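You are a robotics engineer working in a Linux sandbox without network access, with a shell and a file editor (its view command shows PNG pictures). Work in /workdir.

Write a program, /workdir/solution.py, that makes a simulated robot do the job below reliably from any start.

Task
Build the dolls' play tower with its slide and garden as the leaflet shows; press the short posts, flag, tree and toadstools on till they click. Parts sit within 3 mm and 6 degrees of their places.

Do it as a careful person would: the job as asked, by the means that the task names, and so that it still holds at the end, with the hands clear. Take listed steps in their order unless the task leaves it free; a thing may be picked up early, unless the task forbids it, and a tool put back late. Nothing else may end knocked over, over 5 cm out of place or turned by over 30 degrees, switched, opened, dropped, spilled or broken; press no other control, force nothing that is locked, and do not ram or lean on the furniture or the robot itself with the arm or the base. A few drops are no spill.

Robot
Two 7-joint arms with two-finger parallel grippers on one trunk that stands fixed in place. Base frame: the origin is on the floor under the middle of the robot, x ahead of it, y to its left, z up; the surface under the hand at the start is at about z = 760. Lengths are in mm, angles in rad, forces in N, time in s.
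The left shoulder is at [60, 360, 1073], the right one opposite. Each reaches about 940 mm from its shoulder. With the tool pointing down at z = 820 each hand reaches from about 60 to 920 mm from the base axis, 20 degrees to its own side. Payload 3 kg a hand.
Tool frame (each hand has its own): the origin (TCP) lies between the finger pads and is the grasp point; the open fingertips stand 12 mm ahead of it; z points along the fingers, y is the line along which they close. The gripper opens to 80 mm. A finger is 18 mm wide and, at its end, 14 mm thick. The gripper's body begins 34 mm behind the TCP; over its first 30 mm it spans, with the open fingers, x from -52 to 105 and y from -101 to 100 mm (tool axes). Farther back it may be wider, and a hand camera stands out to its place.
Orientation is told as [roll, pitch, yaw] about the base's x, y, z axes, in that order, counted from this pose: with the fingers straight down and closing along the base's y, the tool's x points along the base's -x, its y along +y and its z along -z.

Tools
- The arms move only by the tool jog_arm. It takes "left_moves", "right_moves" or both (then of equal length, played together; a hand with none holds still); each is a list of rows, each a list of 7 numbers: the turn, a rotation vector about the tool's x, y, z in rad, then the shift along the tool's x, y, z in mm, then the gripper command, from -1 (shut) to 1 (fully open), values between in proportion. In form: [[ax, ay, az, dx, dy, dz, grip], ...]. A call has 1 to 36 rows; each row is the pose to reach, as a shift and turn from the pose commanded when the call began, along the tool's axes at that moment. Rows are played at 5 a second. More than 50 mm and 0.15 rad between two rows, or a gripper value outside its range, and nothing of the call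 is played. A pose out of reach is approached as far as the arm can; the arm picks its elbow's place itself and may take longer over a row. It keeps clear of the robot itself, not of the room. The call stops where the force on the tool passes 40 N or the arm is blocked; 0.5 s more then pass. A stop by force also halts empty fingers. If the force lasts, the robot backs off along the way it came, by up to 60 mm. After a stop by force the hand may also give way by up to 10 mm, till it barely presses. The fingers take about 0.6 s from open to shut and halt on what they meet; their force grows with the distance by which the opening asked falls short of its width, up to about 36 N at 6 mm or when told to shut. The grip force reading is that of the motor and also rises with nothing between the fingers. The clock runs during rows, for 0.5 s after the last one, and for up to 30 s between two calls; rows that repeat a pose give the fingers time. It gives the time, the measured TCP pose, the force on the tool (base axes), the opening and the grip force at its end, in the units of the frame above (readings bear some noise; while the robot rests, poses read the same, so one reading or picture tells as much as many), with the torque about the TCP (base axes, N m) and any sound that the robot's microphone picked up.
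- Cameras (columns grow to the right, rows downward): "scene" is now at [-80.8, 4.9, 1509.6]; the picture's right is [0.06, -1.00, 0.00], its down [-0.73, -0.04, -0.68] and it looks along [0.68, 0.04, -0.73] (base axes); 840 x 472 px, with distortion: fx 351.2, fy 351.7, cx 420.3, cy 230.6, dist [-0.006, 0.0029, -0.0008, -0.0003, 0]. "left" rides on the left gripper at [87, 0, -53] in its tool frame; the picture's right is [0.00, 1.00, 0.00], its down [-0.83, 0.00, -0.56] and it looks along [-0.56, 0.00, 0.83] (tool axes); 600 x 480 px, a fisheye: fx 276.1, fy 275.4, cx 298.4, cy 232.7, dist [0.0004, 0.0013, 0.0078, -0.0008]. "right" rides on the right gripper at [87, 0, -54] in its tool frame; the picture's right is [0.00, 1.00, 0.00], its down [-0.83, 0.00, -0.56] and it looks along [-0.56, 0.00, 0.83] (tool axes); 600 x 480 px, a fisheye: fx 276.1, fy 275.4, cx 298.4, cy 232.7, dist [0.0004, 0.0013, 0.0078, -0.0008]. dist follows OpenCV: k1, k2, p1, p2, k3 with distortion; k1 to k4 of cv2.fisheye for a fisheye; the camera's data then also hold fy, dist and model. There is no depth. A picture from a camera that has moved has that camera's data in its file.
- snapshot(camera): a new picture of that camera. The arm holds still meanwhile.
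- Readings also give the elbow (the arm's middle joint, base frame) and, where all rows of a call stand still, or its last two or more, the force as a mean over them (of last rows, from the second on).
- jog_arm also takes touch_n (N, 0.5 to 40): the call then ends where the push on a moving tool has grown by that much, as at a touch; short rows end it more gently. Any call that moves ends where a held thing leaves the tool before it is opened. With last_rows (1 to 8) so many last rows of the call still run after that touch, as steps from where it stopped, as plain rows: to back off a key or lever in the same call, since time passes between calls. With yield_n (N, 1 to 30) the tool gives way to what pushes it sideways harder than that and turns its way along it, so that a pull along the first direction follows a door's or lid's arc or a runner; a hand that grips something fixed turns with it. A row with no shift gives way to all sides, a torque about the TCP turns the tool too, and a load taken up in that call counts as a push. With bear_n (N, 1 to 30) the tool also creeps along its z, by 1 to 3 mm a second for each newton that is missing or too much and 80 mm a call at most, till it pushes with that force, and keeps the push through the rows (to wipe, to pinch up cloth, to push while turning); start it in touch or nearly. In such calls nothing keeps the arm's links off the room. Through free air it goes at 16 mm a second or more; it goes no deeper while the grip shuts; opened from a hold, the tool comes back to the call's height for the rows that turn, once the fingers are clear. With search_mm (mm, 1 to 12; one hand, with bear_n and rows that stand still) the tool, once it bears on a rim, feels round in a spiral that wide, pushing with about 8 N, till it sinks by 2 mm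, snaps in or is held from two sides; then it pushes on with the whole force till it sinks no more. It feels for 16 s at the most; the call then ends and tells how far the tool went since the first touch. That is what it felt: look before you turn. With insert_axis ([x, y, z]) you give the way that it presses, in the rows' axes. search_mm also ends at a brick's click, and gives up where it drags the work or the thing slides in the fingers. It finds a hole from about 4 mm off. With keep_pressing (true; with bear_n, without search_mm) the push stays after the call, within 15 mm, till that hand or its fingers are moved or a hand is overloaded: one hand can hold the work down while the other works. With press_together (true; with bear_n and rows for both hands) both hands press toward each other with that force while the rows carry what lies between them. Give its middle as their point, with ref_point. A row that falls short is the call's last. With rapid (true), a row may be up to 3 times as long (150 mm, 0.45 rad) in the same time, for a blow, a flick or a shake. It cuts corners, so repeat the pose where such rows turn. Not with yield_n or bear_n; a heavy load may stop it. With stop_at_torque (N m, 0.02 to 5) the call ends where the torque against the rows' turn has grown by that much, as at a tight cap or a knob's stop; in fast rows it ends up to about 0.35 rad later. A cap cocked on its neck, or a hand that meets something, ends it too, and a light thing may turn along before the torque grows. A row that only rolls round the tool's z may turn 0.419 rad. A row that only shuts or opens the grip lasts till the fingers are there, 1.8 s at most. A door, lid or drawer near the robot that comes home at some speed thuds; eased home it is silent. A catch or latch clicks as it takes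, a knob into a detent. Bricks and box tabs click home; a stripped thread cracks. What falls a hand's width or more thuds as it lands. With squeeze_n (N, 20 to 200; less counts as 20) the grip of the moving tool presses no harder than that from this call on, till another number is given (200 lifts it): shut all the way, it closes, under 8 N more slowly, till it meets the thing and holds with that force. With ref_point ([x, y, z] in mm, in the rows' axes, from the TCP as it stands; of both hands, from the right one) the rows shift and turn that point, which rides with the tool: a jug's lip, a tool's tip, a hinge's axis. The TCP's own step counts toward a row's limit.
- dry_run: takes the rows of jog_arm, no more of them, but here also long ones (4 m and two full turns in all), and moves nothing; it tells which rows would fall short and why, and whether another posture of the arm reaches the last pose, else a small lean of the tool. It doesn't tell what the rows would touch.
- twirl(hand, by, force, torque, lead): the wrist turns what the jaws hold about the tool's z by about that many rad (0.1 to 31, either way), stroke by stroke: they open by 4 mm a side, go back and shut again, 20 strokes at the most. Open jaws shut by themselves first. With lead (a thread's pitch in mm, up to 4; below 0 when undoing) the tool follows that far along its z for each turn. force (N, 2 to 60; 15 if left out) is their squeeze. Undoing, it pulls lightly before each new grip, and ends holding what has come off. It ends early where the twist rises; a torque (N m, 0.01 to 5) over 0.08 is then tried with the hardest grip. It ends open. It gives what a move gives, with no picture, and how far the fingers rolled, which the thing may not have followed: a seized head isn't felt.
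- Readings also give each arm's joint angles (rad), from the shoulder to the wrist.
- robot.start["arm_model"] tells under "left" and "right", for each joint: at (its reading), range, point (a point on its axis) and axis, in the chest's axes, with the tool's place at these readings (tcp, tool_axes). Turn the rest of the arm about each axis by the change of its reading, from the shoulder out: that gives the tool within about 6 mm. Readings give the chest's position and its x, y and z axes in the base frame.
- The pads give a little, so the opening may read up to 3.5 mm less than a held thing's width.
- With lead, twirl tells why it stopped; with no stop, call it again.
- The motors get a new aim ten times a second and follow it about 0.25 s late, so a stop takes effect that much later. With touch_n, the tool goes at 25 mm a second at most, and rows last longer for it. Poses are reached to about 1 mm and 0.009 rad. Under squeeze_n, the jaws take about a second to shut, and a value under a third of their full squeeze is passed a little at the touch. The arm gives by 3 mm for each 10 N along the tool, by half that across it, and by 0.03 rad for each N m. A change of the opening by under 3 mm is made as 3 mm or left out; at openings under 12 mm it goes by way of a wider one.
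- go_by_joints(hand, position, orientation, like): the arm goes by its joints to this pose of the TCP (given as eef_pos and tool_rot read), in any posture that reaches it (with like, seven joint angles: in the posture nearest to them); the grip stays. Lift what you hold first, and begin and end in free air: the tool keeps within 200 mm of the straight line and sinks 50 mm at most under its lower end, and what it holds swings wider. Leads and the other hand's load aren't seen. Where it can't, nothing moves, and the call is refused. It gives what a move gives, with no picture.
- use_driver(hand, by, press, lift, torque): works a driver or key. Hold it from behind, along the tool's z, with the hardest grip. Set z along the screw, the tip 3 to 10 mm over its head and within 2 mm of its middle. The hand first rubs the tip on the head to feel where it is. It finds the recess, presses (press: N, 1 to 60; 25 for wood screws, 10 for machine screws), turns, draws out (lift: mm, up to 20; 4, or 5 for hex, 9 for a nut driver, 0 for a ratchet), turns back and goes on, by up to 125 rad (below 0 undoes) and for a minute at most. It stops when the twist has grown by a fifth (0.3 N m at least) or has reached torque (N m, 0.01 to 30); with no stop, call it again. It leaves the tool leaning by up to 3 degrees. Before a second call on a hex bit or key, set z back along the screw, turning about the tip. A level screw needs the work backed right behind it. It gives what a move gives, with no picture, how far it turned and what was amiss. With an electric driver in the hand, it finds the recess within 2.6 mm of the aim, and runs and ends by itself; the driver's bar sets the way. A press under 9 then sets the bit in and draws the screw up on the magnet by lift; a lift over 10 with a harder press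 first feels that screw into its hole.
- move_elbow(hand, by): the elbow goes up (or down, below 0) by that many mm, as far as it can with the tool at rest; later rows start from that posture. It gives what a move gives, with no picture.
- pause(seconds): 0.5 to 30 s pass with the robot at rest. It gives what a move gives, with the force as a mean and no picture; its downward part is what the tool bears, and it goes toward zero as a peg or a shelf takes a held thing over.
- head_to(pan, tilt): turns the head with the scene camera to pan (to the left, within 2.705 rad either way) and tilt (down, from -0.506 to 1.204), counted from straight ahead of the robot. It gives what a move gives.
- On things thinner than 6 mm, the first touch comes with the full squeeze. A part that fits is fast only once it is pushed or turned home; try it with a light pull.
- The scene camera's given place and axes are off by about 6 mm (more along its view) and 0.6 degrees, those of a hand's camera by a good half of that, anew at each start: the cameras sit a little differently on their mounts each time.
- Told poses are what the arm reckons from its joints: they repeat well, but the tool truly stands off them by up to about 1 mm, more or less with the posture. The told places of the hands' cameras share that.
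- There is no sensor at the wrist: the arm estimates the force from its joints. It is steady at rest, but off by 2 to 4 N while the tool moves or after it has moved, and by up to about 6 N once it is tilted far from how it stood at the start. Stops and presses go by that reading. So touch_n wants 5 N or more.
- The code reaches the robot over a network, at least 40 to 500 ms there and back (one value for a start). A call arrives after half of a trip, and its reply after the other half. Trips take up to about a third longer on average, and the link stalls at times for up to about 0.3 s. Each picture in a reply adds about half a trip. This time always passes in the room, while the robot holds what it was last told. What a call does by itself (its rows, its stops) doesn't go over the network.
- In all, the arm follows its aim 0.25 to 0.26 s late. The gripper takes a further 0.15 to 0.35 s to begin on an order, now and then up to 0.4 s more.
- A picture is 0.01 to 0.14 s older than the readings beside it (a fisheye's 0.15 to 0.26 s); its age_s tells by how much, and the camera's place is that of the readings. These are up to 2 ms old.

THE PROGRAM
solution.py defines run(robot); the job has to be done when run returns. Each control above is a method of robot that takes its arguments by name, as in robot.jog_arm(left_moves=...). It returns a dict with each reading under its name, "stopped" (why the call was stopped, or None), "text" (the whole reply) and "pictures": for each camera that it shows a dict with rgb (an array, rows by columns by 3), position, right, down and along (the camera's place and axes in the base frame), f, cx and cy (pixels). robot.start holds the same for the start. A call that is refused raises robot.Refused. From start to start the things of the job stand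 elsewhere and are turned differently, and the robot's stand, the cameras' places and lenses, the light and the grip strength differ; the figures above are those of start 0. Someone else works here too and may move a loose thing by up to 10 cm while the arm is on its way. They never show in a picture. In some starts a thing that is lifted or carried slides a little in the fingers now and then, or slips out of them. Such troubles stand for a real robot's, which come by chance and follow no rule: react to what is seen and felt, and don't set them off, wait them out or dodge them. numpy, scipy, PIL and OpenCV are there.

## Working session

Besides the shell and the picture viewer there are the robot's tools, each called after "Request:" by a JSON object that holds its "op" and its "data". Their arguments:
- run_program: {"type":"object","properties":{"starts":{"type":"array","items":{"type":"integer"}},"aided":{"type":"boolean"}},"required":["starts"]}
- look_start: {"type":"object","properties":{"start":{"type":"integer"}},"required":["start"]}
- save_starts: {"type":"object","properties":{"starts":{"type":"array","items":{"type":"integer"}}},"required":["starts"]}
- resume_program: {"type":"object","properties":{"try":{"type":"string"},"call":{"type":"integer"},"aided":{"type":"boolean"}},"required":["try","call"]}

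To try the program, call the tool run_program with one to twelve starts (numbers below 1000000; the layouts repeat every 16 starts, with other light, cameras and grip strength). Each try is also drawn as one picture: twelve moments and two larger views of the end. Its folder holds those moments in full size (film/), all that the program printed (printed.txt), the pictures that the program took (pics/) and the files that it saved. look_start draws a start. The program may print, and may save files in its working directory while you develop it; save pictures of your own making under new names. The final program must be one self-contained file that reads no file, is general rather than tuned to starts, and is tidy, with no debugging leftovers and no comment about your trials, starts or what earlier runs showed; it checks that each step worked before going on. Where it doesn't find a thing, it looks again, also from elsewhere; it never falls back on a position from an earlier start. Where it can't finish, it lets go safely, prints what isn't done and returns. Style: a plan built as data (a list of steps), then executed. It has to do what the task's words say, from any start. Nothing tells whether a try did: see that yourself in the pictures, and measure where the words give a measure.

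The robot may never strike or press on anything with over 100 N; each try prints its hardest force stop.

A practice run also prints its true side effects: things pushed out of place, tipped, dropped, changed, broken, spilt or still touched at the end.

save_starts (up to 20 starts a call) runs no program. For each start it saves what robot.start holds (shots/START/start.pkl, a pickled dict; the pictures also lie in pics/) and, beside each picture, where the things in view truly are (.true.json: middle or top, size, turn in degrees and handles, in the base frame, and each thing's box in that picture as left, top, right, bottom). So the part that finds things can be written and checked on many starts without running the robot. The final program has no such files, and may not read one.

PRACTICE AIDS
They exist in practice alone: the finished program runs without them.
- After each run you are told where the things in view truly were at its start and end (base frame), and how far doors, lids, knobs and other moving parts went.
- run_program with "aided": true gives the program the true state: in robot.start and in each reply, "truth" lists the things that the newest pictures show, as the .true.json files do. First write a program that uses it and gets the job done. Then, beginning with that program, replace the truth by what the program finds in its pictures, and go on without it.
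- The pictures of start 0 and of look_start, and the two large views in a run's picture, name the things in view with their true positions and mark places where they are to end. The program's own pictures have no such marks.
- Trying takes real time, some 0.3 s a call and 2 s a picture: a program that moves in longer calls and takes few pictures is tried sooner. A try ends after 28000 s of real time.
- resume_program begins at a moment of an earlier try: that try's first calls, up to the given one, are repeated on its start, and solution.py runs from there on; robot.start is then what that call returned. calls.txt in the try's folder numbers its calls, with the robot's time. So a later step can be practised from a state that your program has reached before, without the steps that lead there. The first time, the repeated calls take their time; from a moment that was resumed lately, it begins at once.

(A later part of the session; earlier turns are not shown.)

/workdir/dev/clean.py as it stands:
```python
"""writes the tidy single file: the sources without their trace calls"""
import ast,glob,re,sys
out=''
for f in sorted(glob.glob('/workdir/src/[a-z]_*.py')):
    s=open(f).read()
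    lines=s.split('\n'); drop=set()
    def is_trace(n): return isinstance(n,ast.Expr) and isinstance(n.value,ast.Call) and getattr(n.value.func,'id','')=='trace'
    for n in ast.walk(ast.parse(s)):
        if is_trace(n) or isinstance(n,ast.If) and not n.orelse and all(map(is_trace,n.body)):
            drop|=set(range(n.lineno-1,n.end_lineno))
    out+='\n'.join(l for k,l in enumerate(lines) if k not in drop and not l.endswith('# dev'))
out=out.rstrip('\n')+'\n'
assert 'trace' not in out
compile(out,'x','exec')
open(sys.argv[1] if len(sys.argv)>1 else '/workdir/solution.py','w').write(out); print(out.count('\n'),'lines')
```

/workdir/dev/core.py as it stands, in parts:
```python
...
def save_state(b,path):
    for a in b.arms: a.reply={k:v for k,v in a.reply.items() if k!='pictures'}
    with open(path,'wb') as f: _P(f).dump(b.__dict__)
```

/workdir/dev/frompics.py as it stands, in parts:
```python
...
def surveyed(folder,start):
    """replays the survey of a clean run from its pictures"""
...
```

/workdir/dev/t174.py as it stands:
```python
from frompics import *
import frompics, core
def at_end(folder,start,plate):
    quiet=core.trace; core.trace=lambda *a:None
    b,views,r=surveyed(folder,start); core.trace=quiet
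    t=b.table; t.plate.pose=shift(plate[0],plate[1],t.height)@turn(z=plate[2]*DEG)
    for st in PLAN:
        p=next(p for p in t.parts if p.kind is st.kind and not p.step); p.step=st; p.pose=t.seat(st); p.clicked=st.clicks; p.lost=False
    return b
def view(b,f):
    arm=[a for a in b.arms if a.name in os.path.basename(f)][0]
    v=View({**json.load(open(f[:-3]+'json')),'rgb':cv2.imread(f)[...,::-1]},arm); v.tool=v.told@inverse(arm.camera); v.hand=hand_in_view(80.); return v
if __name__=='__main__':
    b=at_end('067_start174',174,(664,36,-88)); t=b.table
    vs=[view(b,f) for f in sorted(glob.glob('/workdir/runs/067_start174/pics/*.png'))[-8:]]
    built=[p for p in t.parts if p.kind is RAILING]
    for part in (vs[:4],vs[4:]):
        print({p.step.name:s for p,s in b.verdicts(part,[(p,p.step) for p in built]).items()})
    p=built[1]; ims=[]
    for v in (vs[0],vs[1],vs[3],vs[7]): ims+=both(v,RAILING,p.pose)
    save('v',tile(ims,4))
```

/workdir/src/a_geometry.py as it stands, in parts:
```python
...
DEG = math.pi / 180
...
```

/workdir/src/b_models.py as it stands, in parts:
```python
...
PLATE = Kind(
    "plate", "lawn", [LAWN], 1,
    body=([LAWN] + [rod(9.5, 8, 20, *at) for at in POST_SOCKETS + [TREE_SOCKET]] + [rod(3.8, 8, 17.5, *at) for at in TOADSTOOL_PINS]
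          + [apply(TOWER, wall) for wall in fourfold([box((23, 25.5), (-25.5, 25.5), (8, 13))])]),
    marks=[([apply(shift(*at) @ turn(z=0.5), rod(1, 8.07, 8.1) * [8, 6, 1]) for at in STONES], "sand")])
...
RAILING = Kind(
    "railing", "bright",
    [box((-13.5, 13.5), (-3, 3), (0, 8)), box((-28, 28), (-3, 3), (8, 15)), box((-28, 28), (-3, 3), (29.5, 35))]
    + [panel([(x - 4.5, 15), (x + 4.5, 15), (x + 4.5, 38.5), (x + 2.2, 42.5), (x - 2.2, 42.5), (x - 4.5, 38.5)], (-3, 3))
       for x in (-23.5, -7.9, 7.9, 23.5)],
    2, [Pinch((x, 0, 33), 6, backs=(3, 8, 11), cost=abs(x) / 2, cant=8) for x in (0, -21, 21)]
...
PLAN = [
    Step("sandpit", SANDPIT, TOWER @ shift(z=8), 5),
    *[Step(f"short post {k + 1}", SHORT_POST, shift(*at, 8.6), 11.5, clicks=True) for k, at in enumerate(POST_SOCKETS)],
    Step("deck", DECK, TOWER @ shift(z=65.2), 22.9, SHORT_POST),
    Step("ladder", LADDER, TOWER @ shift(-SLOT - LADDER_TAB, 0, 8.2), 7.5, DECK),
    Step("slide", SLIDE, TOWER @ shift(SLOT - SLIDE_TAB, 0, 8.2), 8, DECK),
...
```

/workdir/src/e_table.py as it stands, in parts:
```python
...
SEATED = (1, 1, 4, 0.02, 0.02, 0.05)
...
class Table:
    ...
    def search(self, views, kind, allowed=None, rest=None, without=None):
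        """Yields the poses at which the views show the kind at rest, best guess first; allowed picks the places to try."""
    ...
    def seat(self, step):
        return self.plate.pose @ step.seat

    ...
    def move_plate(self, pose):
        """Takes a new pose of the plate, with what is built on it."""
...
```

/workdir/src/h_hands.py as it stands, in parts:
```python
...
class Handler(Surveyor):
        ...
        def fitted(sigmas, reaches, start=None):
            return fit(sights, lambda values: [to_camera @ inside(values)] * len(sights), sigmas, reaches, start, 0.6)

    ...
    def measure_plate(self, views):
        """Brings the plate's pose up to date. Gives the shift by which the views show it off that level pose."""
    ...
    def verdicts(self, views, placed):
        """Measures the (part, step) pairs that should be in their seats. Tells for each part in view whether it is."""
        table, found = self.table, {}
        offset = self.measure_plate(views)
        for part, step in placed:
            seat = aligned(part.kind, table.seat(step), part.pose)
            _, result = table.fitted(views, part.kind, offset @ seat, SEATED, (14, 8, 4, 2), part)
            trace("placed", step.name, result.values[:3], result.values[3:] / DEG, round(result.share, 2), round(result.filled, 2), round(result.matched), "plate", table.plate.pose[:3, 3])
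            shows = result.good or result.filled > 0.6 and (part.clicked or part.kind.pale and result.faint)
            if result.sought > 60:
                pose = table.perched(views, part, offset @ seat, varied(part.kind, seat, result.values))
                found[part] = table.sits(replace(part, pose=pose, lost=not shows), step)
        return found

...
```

View /workdir/pics/v.png

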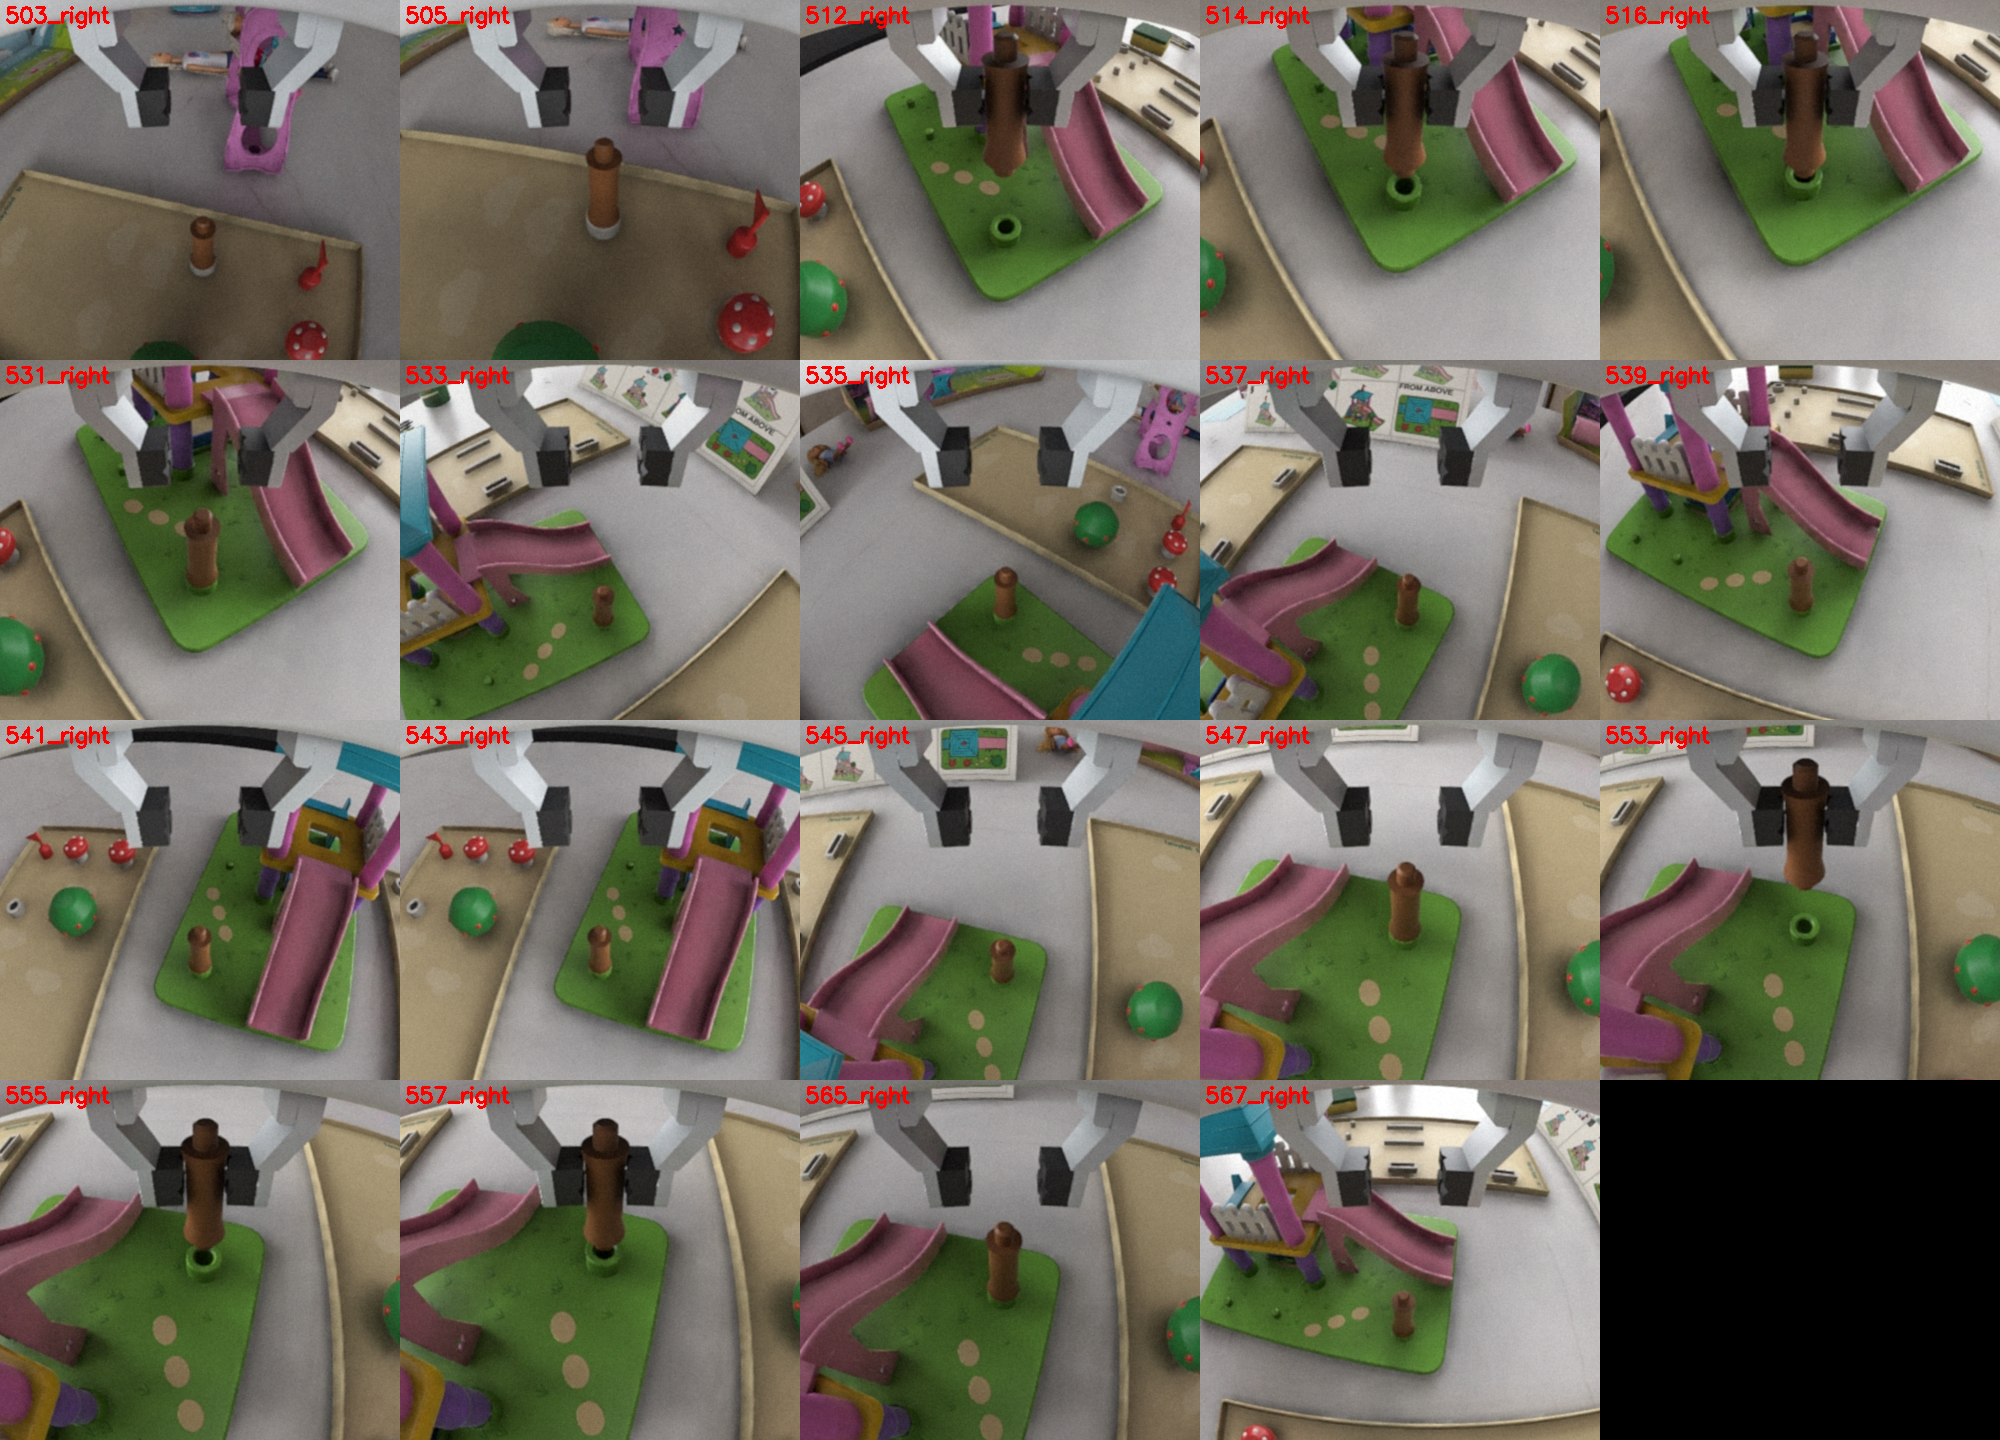

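View /workdir/pics/w.png

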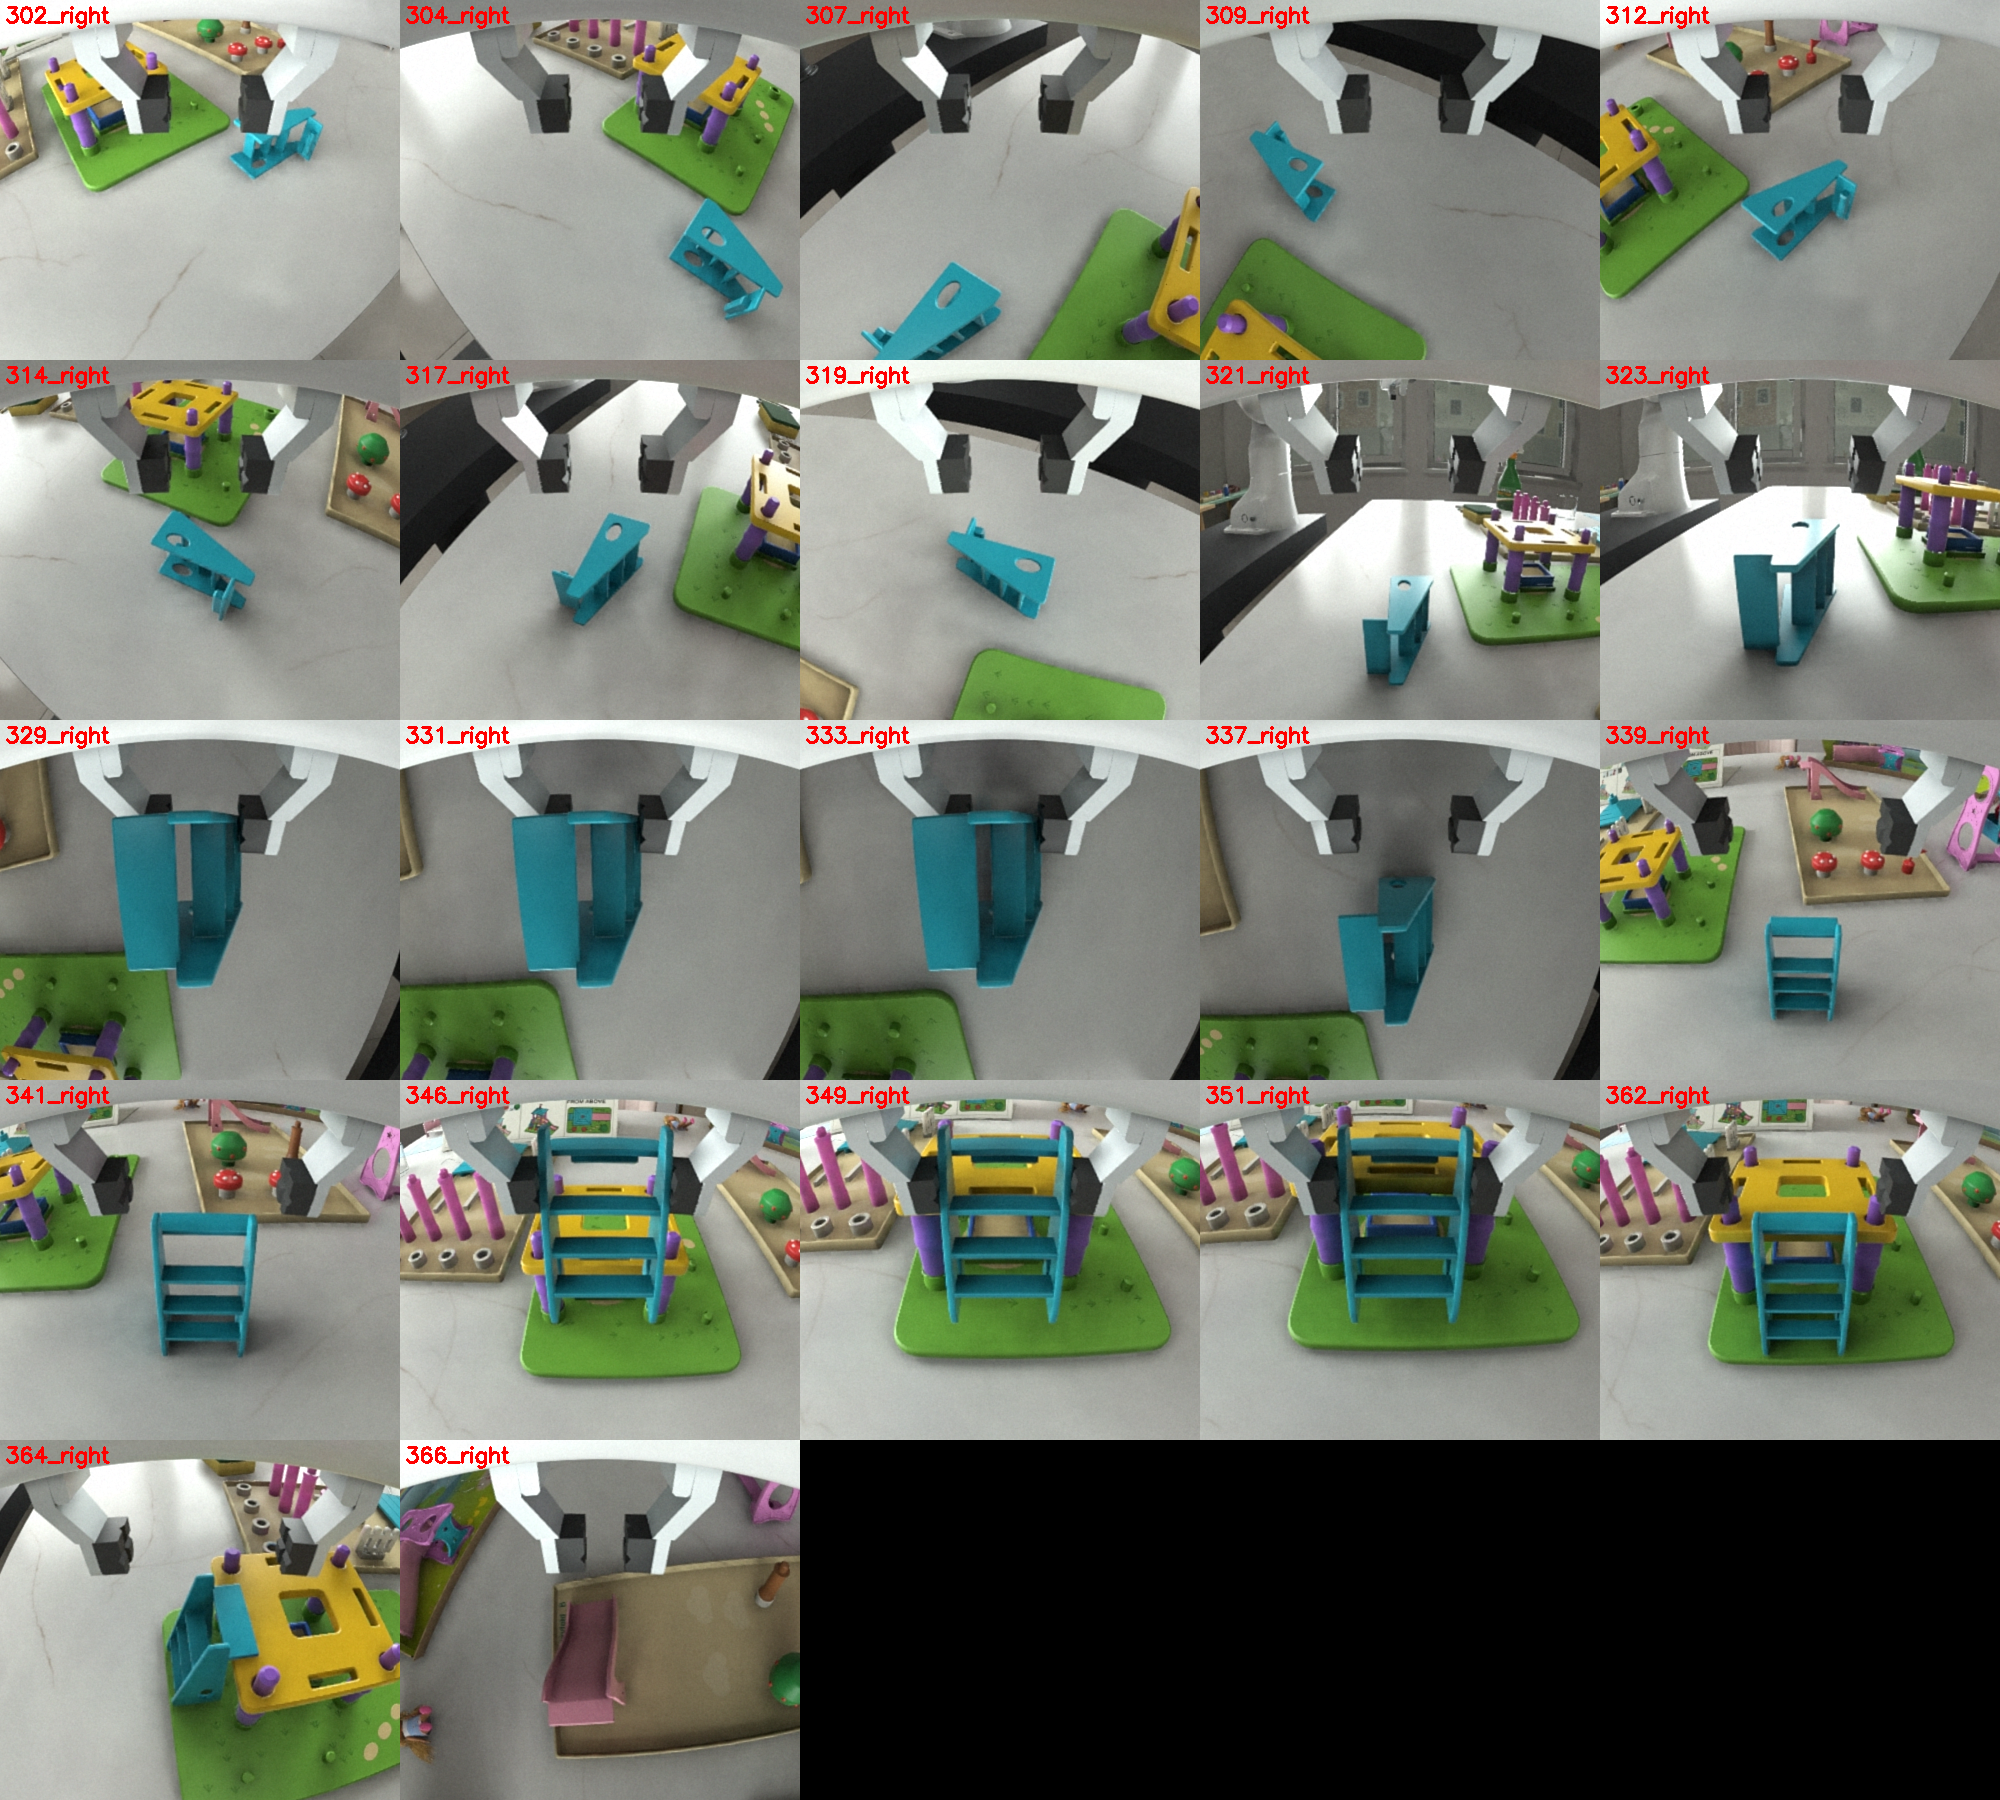

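```bash
cd /workdir/dev && cat > t174b.py <<'E'
from t174 import *
import frompics,core
def one(folder):
    start=int(folder.split('start')[1]); path=f'/tmp/end_{folder}.pkl'
    q=core.trace; core.trace=lambda *a:None
    b,views,r=surveyed(folder,start); t=b.table
    vs=[view(b,f) for f in sorted(glob.glob(f'/workdir/runs/{folder}/pics/*.png'))[-8 if start==174 else -4:]]
    for st in PLAN:
        p=next(p for p in t.parts if p.kind is st.kind and not p.step); p.step=st; p.pose=t.seat(st); p.clicked=st.clicks; p.lost=False
    pose,res=t.fitted(vs,PLATE,t.plate.pose,reaches=(24,16,10,5,3,2))
    if not res.sure:
        pose,res=next(t.search(vs,PLATE))
    t.move_plate(pose)
    del b.travel,b.look
    for a in b.arms: a.robot=None
    save_state(b,path)
    for group in [vs[:4]]+[vs[4:]]*(len(vs)>4):
        off=b.measure_plate(group)
        for p in t.parts:
            if p.kind is RAILING:
                out=[]
                for reaches in ((14,8,4,2),(4,2)):
                    _,x=t.fitted(group,RAILING,off@p.pose,SEATED,reaches,p)
                    out.append(f'{x.values[:3].round(1)} {(x.values[3:]/DEG).round(1)} sh {x.share:.2f} f {x.filled:.2f} m {x.matched:.0f} s {x.sought:.0f} {"G" if x.good else "f" if x.faint and x.filled>.6 else "--"}')
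                print(folder,p.step.name,' | '.join(out),flush=True)
for f in sys.argv[1:]:
    try: one(f)
    except Exception as e: print(f,repr(e))
E
F=$(cd ../runs; ls -d 059* 060* 067* | grep -v start158); A=$(echo "$F" | awk 'NR%2'); B=$(echo "$F" | awk 'NR%2==0'); export OMP_NUM_THREADS=1 OPENBLAS_NUM_THREADS=1; (timeout 560 python t174b.py $A > o1.txt 2>&1 &  timeout 560 python t174b.py $B > o2.txt 2>&1; wait); cat o1.txt o2.txt
```

```text
059_start101 railing 1 [ 0.5 -0.1  1. ] [-0.3  0.  -0.7] sh 0.89 f 0.92 m 260 s 292 G | [ 0.5 -0.1  1. ] [-0.3  0.  -0.7] sh 0.89 f 0.92 m 259 s 290 G
059_start101 railing 2 [-0.1 -0.5  1. ] [-0.1  0.1  0.1] sh 0.78 f 0.84 m 49 s 65 G | [-0.1 -0.5  1.3] [-0.1  0.1  0.1] sh 0.77 f 0.81 m 45 s 64 G
059_start112 railing 1 [-0.2 -0.3  0.2] [-0.1  0.3  0.2] sh 0.94 f 0.98 m 167 s 178 G | [-0.2 -0.3  0.2] [-0.1  0.3  0.2] sh 0.94 f 0.98 m 168 s 178 G
059_start112 railing 2 [-0.5  0.3  0.7] [-0.  -0.1 -0. ] sh 0.61 f 0.71 m 100 s 164 G | [-0.4  0.3  0.7] [-0.  -0.1 -0.1] sh 0.61 f 0.70 m 100 s 166 G
059_start115 railing 1 [ 0.9 -0.5  0.2] [-0.4  0.5  0.3] sh 0.81 f 0.94 m 269 s 333 G | [ 0.9 -0.5  0.2] [-0.3  0.5  0.3] sh 0.80 f 0.93 m 267 s 333 G
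059_start115 railing 2 [-0.  -0.  -0.4] [-0.   0.  -0.1] sh 0.12 f 0.31 m 1 s 12 -- | [-0.  -0.  -0.3] [-0.  0. -0.] sh 0.12 f 0.37 m 1 s 14 --
059_start148 railing 1 [-0.4 -0.2  0.5] [ 0.   0.1 -0. ] sh 0.58 f 0.64 m 196 s 340 G | [-0.5 -0.4  0.6] [-0.   0.3  0.2] sh 0.63 f 0.66 m 218 s 348 G
059_start148 railing 2 [-0.3 -0.  -0.4] [ 0.  -0.  -0.4] sh 0.48 f 0.79 m 23 s 53 G | [-0.3  0.  -0.2] [ 0.  -0.  -0.4] sh 0.52 f 0.81 m 25 s 52 G
060_start121 railing 1 [ 0.7  1.3 -0.3] [-0.2  0.1 -4.7] sh 0.60 f 0.87 m 94 s 173 G | [ 0.4 -0.3  0.4] [ 0.   0.3 -0.8] sh 0.63 f 0.69 m 107 s 189 G
060_start121 railing 2 [0.8 0.5 0.9] [-0.3  0.1 -0.1] sh 0.95 f 0.99 m 140 s 148 G | [0.8 0.5 0.9] [-0.3  0.1 -0.1] sh 0.95 f 0.99 m 140 s 148 G
060_start124 railing 1 [0.1 0.  0.7] [-0.4  0.   0.5] sh 0.92 f 0.94 m 259 s 280 G | [0.1 0.  0.7] [-0.3  0.   0.6] sh 0.93 f 0.96 m 262 s 282 G
060_start124 railing 2 [-0.   0.2 -0.8] [ 0.1 -0.   0.1] sh 0.89 f 0.98 m 50 s 56 G | [-0.   0.1 -1. ] [ 0.1 -0.   0.1] sh 0.90 f 1.00 m 49 s 54 G
060_start138 railing 1 [0. 0. 0.] [0. 0. 0.] sh 0.00 f 0.00 m 0 s 0 -- | [0. 0. 0.] [0. 0. 0.] sh 0.00 f 0.00 m 0 s 0 --
060_start138 railing 2 [-0.3  0.1  0.8] [-0.2 -0.2  0.2] sh 0.81 f 0.83 m 143 s 176 G | [-0.3  0.1  0.8] [-0.2 -0.2  0.2] sh 0.81 f 0.83 m 143 s 176 G
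060_start143 railing 1 [-0.5 -0.2  0.3] [ 0.  -0.1 -0.9] sh 0.59 f 0.77 m 192 s 325 G | [-0.5 -0.4  0.4] [-0.1  0.2 -0.4] sh 0.60 f 0.72 m 199 s 333 G
060_start143 railing 2 [-0.3  0.2 -3.9] [ 0.1 -0.1 -0.8] sh 0.65 f 0.99 m 39 s 63 G | [-0.3  0.2 -3.5] [ 0.1 -0.1 -0.8] sh 0.58 f 0.98 m 33 s 61 G
067_start117 railing 1 [0. 0. 0.] [0. 0. 0.] sh 0.00 f 0.00 m 0 s 0 -- | [0. 0. 0.] [0. 0. 0.] sh 0.00 f 0.00 m 0 s 0 --
067_start117 railing 2 [ 0.2  0.5 -1. ] [-0.2  0.1 -0.4] sh 0.70 f 0.76 m 91 s 129 G | [ 0.2  0.5 -1. ] [-0.2  0.1 -0.4] sh 0.70 f 0.75 m 90 s 129 G
067_start130 railing 1 [ 1.3 -0.  -0. ] [ 0.2  0.1 -0.7] sh 0.77 f 0.81 m 161 s 210 G | [ 1.3 -0.   0.1] [ 0.   0.2 -0.4] sh 0.74 f 0.80 m 144 s 194 G
067_start130 railing 2 [-0.   0.8  0.6] [-0.3  0.1 -0. ] sh 0.91 f 0.93 m 174 s 193 G | [-0.   0.8  0.6] [-0.3  0.1 -0. ] sh 0.91 f 0.93 m 175 s 194 G
067_start140 railing 1 [1.4 0.3 1.1] [-0.   0.3  0.6] sh 0.87 f 0.96 m 275 s 315 G | [1.4 0.3 1.1] [-0.   0.3  0.6] sh 0.87 f 0.97 m 273 s 314 G
067_start140 railing 2 [0. 0. 0.] [0. 0. 0.] sh 0.00 f 0.00 m 0 s 2 -- | [0. 0. 0.] [0. 0. 0.] sh 0.00 f 0.00 m 0 s 2 --
067_start174 railing 1 [-0.4 -0.3  0.4] [-0.3  0.1 -0.4] sh 0.69 f 0.79 m 253 s 367 G | [-0.4 -0.3  0.5] [-0.3  0.1 -0.4] sh 0.70 f 0.79 m 252 s 360 G
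067_start174 railing 2 [ 0.9  0.7 -0. ] [0.1 0.  3.7] sh 0.33 f 0.63 m 54 s 176 -- | [-0.1  0.1  1.2] [-0.  -0.1  0.8] sh 0.48 f 0.53 m 65 s 140 --
067_start174 railing 1 [0. 0. 0.] [0. 0. 0.] sh 0.00 f 0.00 m 0 s 0 -- | [0. 0. 0.] [0. 0. 0.] sh 0.00 f 0.00 m 0 s 0 --
067_start174 railing 2 [ 1.1 -0.7 -9.5] [0.1 0.4 0.1] sh 0.71 f 0.97 m 85 s 135 G | [ 0.1 -0.4  0.6] [-0.2 -0.1 -0. ] sh 0.67 f 0.68 m 129 s 193 G
059_start103 railing 1 [0.3 0.7 0.8] [-0.   0.2 -0.3] sh 0.52 f 0.79 m 101 s 209 G | [0.3 0.7 0.6] [-0.   0.3 -0.2] sh 0.61 f 0.75 m 110 s 193 G
059_start103 railing 2 [-0.4  0.2  1. ] [-0.1 -0.3 -0.1] sh 0.88 f 0.96 m 131 s 149 G | [-0.5  0.5  0.1] [-0.1 -0.4 -0.2] sh 0.89 f 0.96 m 140 s 157 G
059_start114 railing 1 [0.1 0.5 0.1] [-0.1 -0.   0.4] sh 0.76 f 0.78 m 158 s 209 G | [0.1 0.5 0.1] [-0.1 -0.   0.3] sh 0.77 f 0.77 m 160 s 209 G
059_start114 railing 2 [ 0.6 -0.3  0.8] [0.  0.3 0.5] sh 0.89 f 0.96 m 175 s 199 G | [ 0.5 -0.3  0.8] [-0.   0.3  0.5] sh 0.90 f 0.96 m 175 s 199 G
059_start118 railing 1 [ 0.1 -0.9 -0.1] [-0.   0.4 -0.1] sh 0.76 f 0.86 m 276 s 365 G | [ 0.1 -0.9 -0.1] [-0.   0.4 -0.1] sh 0.76 f 0.85 m 275 s 365 G
059_start118 railing 2 [0.3 0.1 0.5] [ 0.  -0.1  0.2] sh 0.70 f 0.80 m 62 s 91 G | [0.3 0.1 0.5] [ 0.  -0.1  0.2] sh 0.70 f 0.81 m 62 s 91 G
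059_start97 railing 1 [0.8 1.7 0.2] [-0.2  0.  -3.9] sh 0.47 f 0.89 m 77 s 172 G | [0.5 0.3 0.6] [ 0.   0.2 -0.6] sh 0.56 f 0.62 m 114 s 208 G
059_start97 railing 2 [-0.3  0.6  0.6] [-0.3 -0.   0.1] sh 0.97 f 0.97 m 151 s 155 G | [-0.3  0.6  0.6] [-0.3 -0.   0.1] sh 0.97 f 0.97 m 150 s 155 G
060_start123 railing 1 [ 0.1  0.2 -0. ] [-0.2 -0.   0.1] sh 0.96 f 0.99 m 282 s 294 G | [ 0.1  0.2 -0. ] [-0.2 -0.   0.1] sh 0.96 f 0.99 m 282 s 294 G
060_start123 railing 2 [0.  0.  0.3] [ 0.  0. -0.] sh 0.19 f 0.49 m 4 s 23 -- | [0. 0. 0.] [0. 0. 0.] sh 0.00 f 0.00 m 0 s 2 --
060_start136 railing 1 [ 0.7  0.2 -0.2] [ 0.  -0.2 -0.7] sh 0.80 f 0.83 m 193 s 244 G | [ 0.7  0.2 -0.2] [ 0.  -0.1 -0.7] sh 0.80 f 0.83 m 195 s 245 G
060_start136 railing 2 [ 0.3 -0.1 -0.1] [-0.3  0.2 -1.2] sh 0.84 f 0.90 m 151 s 180 G | [ 0.3 -0.1 -0. ] [-0.2  0.1 -1.1] sh 0.84 f 0.91 m 136 s 165 G
060_start141 railing 1 [-0.3  0.  -0.5] [ 0.3 -0.1 -1. ] sh 0.78 f 0.83 m 125 s 186 G | [-0.3  0.  -0.5] [ 0.3 -0.1 -1. ] sh 0.77 f 0.83 m 122 s 183 G
060_start141 railing 2 [0.1 0.9 0.5] [-0.1 -0.  -0.4] sh 0.87 f 0.94 m 150 s 174 G | [0.2 0.9 0.3] [-0.1 -0.1 -0.4] sh 0.86 f 0.91 m 143 s 167 G
067_start113 railing 1 [0.6 0.9 0.1] [-0.1  0.1 -3.4] sh 0.57 f 0.83 m 93 s 174 G | [ 0.1 -0.1 -0.2] [ 0.2  0.2 -0.7] sh 0.59 f 0.70 m 117 s 209 G
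067_start113 railing 2 [ 0.7 -0.3  0.5] [-0.4  0.1  0.1] sh 0.95 f 1.00 m 157 s 166 G | [ 0.7 -0.3  0.5] [-0.4  0.1  0.1] sh 0.95 f 1.00 m 157 s 166 G
067_start128 railing 1 [-0.2  0.5 -0.1] [-0.6 -0.1 -0.2] sh 0.94 f 0.99 m 178 s 188 G | [-0.2  0.5 -0.1] [-0.6 -0.1 -0.2] sh 0.94 f 0.99 m 177 s 188 G
067_start128 railing 2 [-0.1 -0.3  1.2] [ 0.2 -0.2  0.4] sh 0.70 f 0.69 m 116 s 167 G | [-0.1 -0.3  1.2] [ 0.2 -0.3  0.3] sh 0.69 f 0.70 m 113 s 165 G
067_start131 railing 1 [-0.2 -0.4  0.4] [-0.2 -0.1  0. ] sh 0.87 f 0.97 m 257 s 296 G | [-0.1 -0.4 -0.2] [-0.4  0.1  0.2] sh 0.87 f 0.96 m 304 s 348 G
067_start131 railing 2 [0.1 0.2 1.6] [-0.  -0.   0.5] sh 0.33 f 0.68 m 8 s 27 -- | [0.1 0.2 1.6] [-0.  -0.   0.5] sh 0.32 f 0.64 m 6 s 27 --
067_start157 railing 1 [ 0.   0.2 -0.3] [ 0.3  0.  -0.1] sh 0.82 f 0.88 m 135 s 189 G | [ 0.   0.2 -0.2] [ 0.3  0.  -0.1] sh 0.82 f 0.89 m 136 s 192 G
067_start157 railing 2 [ 0.5 -0.1  0.2] [-0.1 -0.  -0.2] sh 0.80 f 0.92 m 138 s 177 G | [ 0.5 -0.1  0.1] [-0.2 -0.  -0.1] sh 0.79 f 0.92 m 136 s 177 G
```

```bash
cd /workdir && python - <<'E'
p='src/h_hands.py'
s=open(p).read()
old="""            _, result = table.fitted(views, part.kind, offset @ seat, SEATED, (14, 8, 4, 2), part)
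"""
new="""            # In the roof's shade a railing's bars pass for one another, so it is sought only close to its seat.
            reaches = (4, 2) if part.kind is RAILING and table.roofed else (14, 8, 4, 2)
            _, result = table.fitted(views, part.kind, offset @ seat, SEATED, reaches, part)
"""
assert s.count(old)==1
open(p,'w').write(s.replace(old,new))
E
cd dev && python t174.py && cd .. && python dev/clean.py && python dev/unused.py; cp solution.py old/clean_068.py; rm -rf old/src_068; cp -r src old/src_068; md5sum solution.py; diff old/clean_067.py solution.py
```

```text
plate [ 1.87 -0.8  -0.39] [ 0.05  0.02 -0.05] 0.91 1917
placed railing 1 [-0.45 -0.24  0.44] [-0.27  0.09 -0.41] 0.7 0.79 251 plate [665.87  35.2  760.  ]
placed railing 2 [-0.12  0.09  1.22] [-0.03 -0.1   0.77] 0.48 0.53 65 plate [665.87  35.2  760.  ]
{'railing 1': True, 'railing 2': False}
plate [-0.75 -0.05 -0.38] [0.02 0.02 0.03] 0.95 1503
placed railing 1 [0. 0. 0.] [0. 0. 0.] 0.0 0.0 0 plate [665.11  35.16 760.  ]
placed railing 2 [ 0.13 -0.42  0.64] [-0.19 -0.05 -0.05] 0.67 0.68 129 plate [665.11  35.16 760.  ]
{'railing 2': True}
2613 lines
139
7a9bc2374d2675a94162c688236e130c  solution.py
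2311c2311,2313
<             _, result = table.fitted(views, part.kind, offset @ seat, SEATED, (14, 8, 4, 2), part)
---
>             # In the roof's shade a railing's bars pass for one another, so it is sought only close to its seat.
>             reaches = (4, 2) if part.kind is RAILING and table.roofed else (14, 8, 4, 2)
>             _, result = table.fitted(views, part.kind, offset @ seat, SEATED, reaches, part)
```

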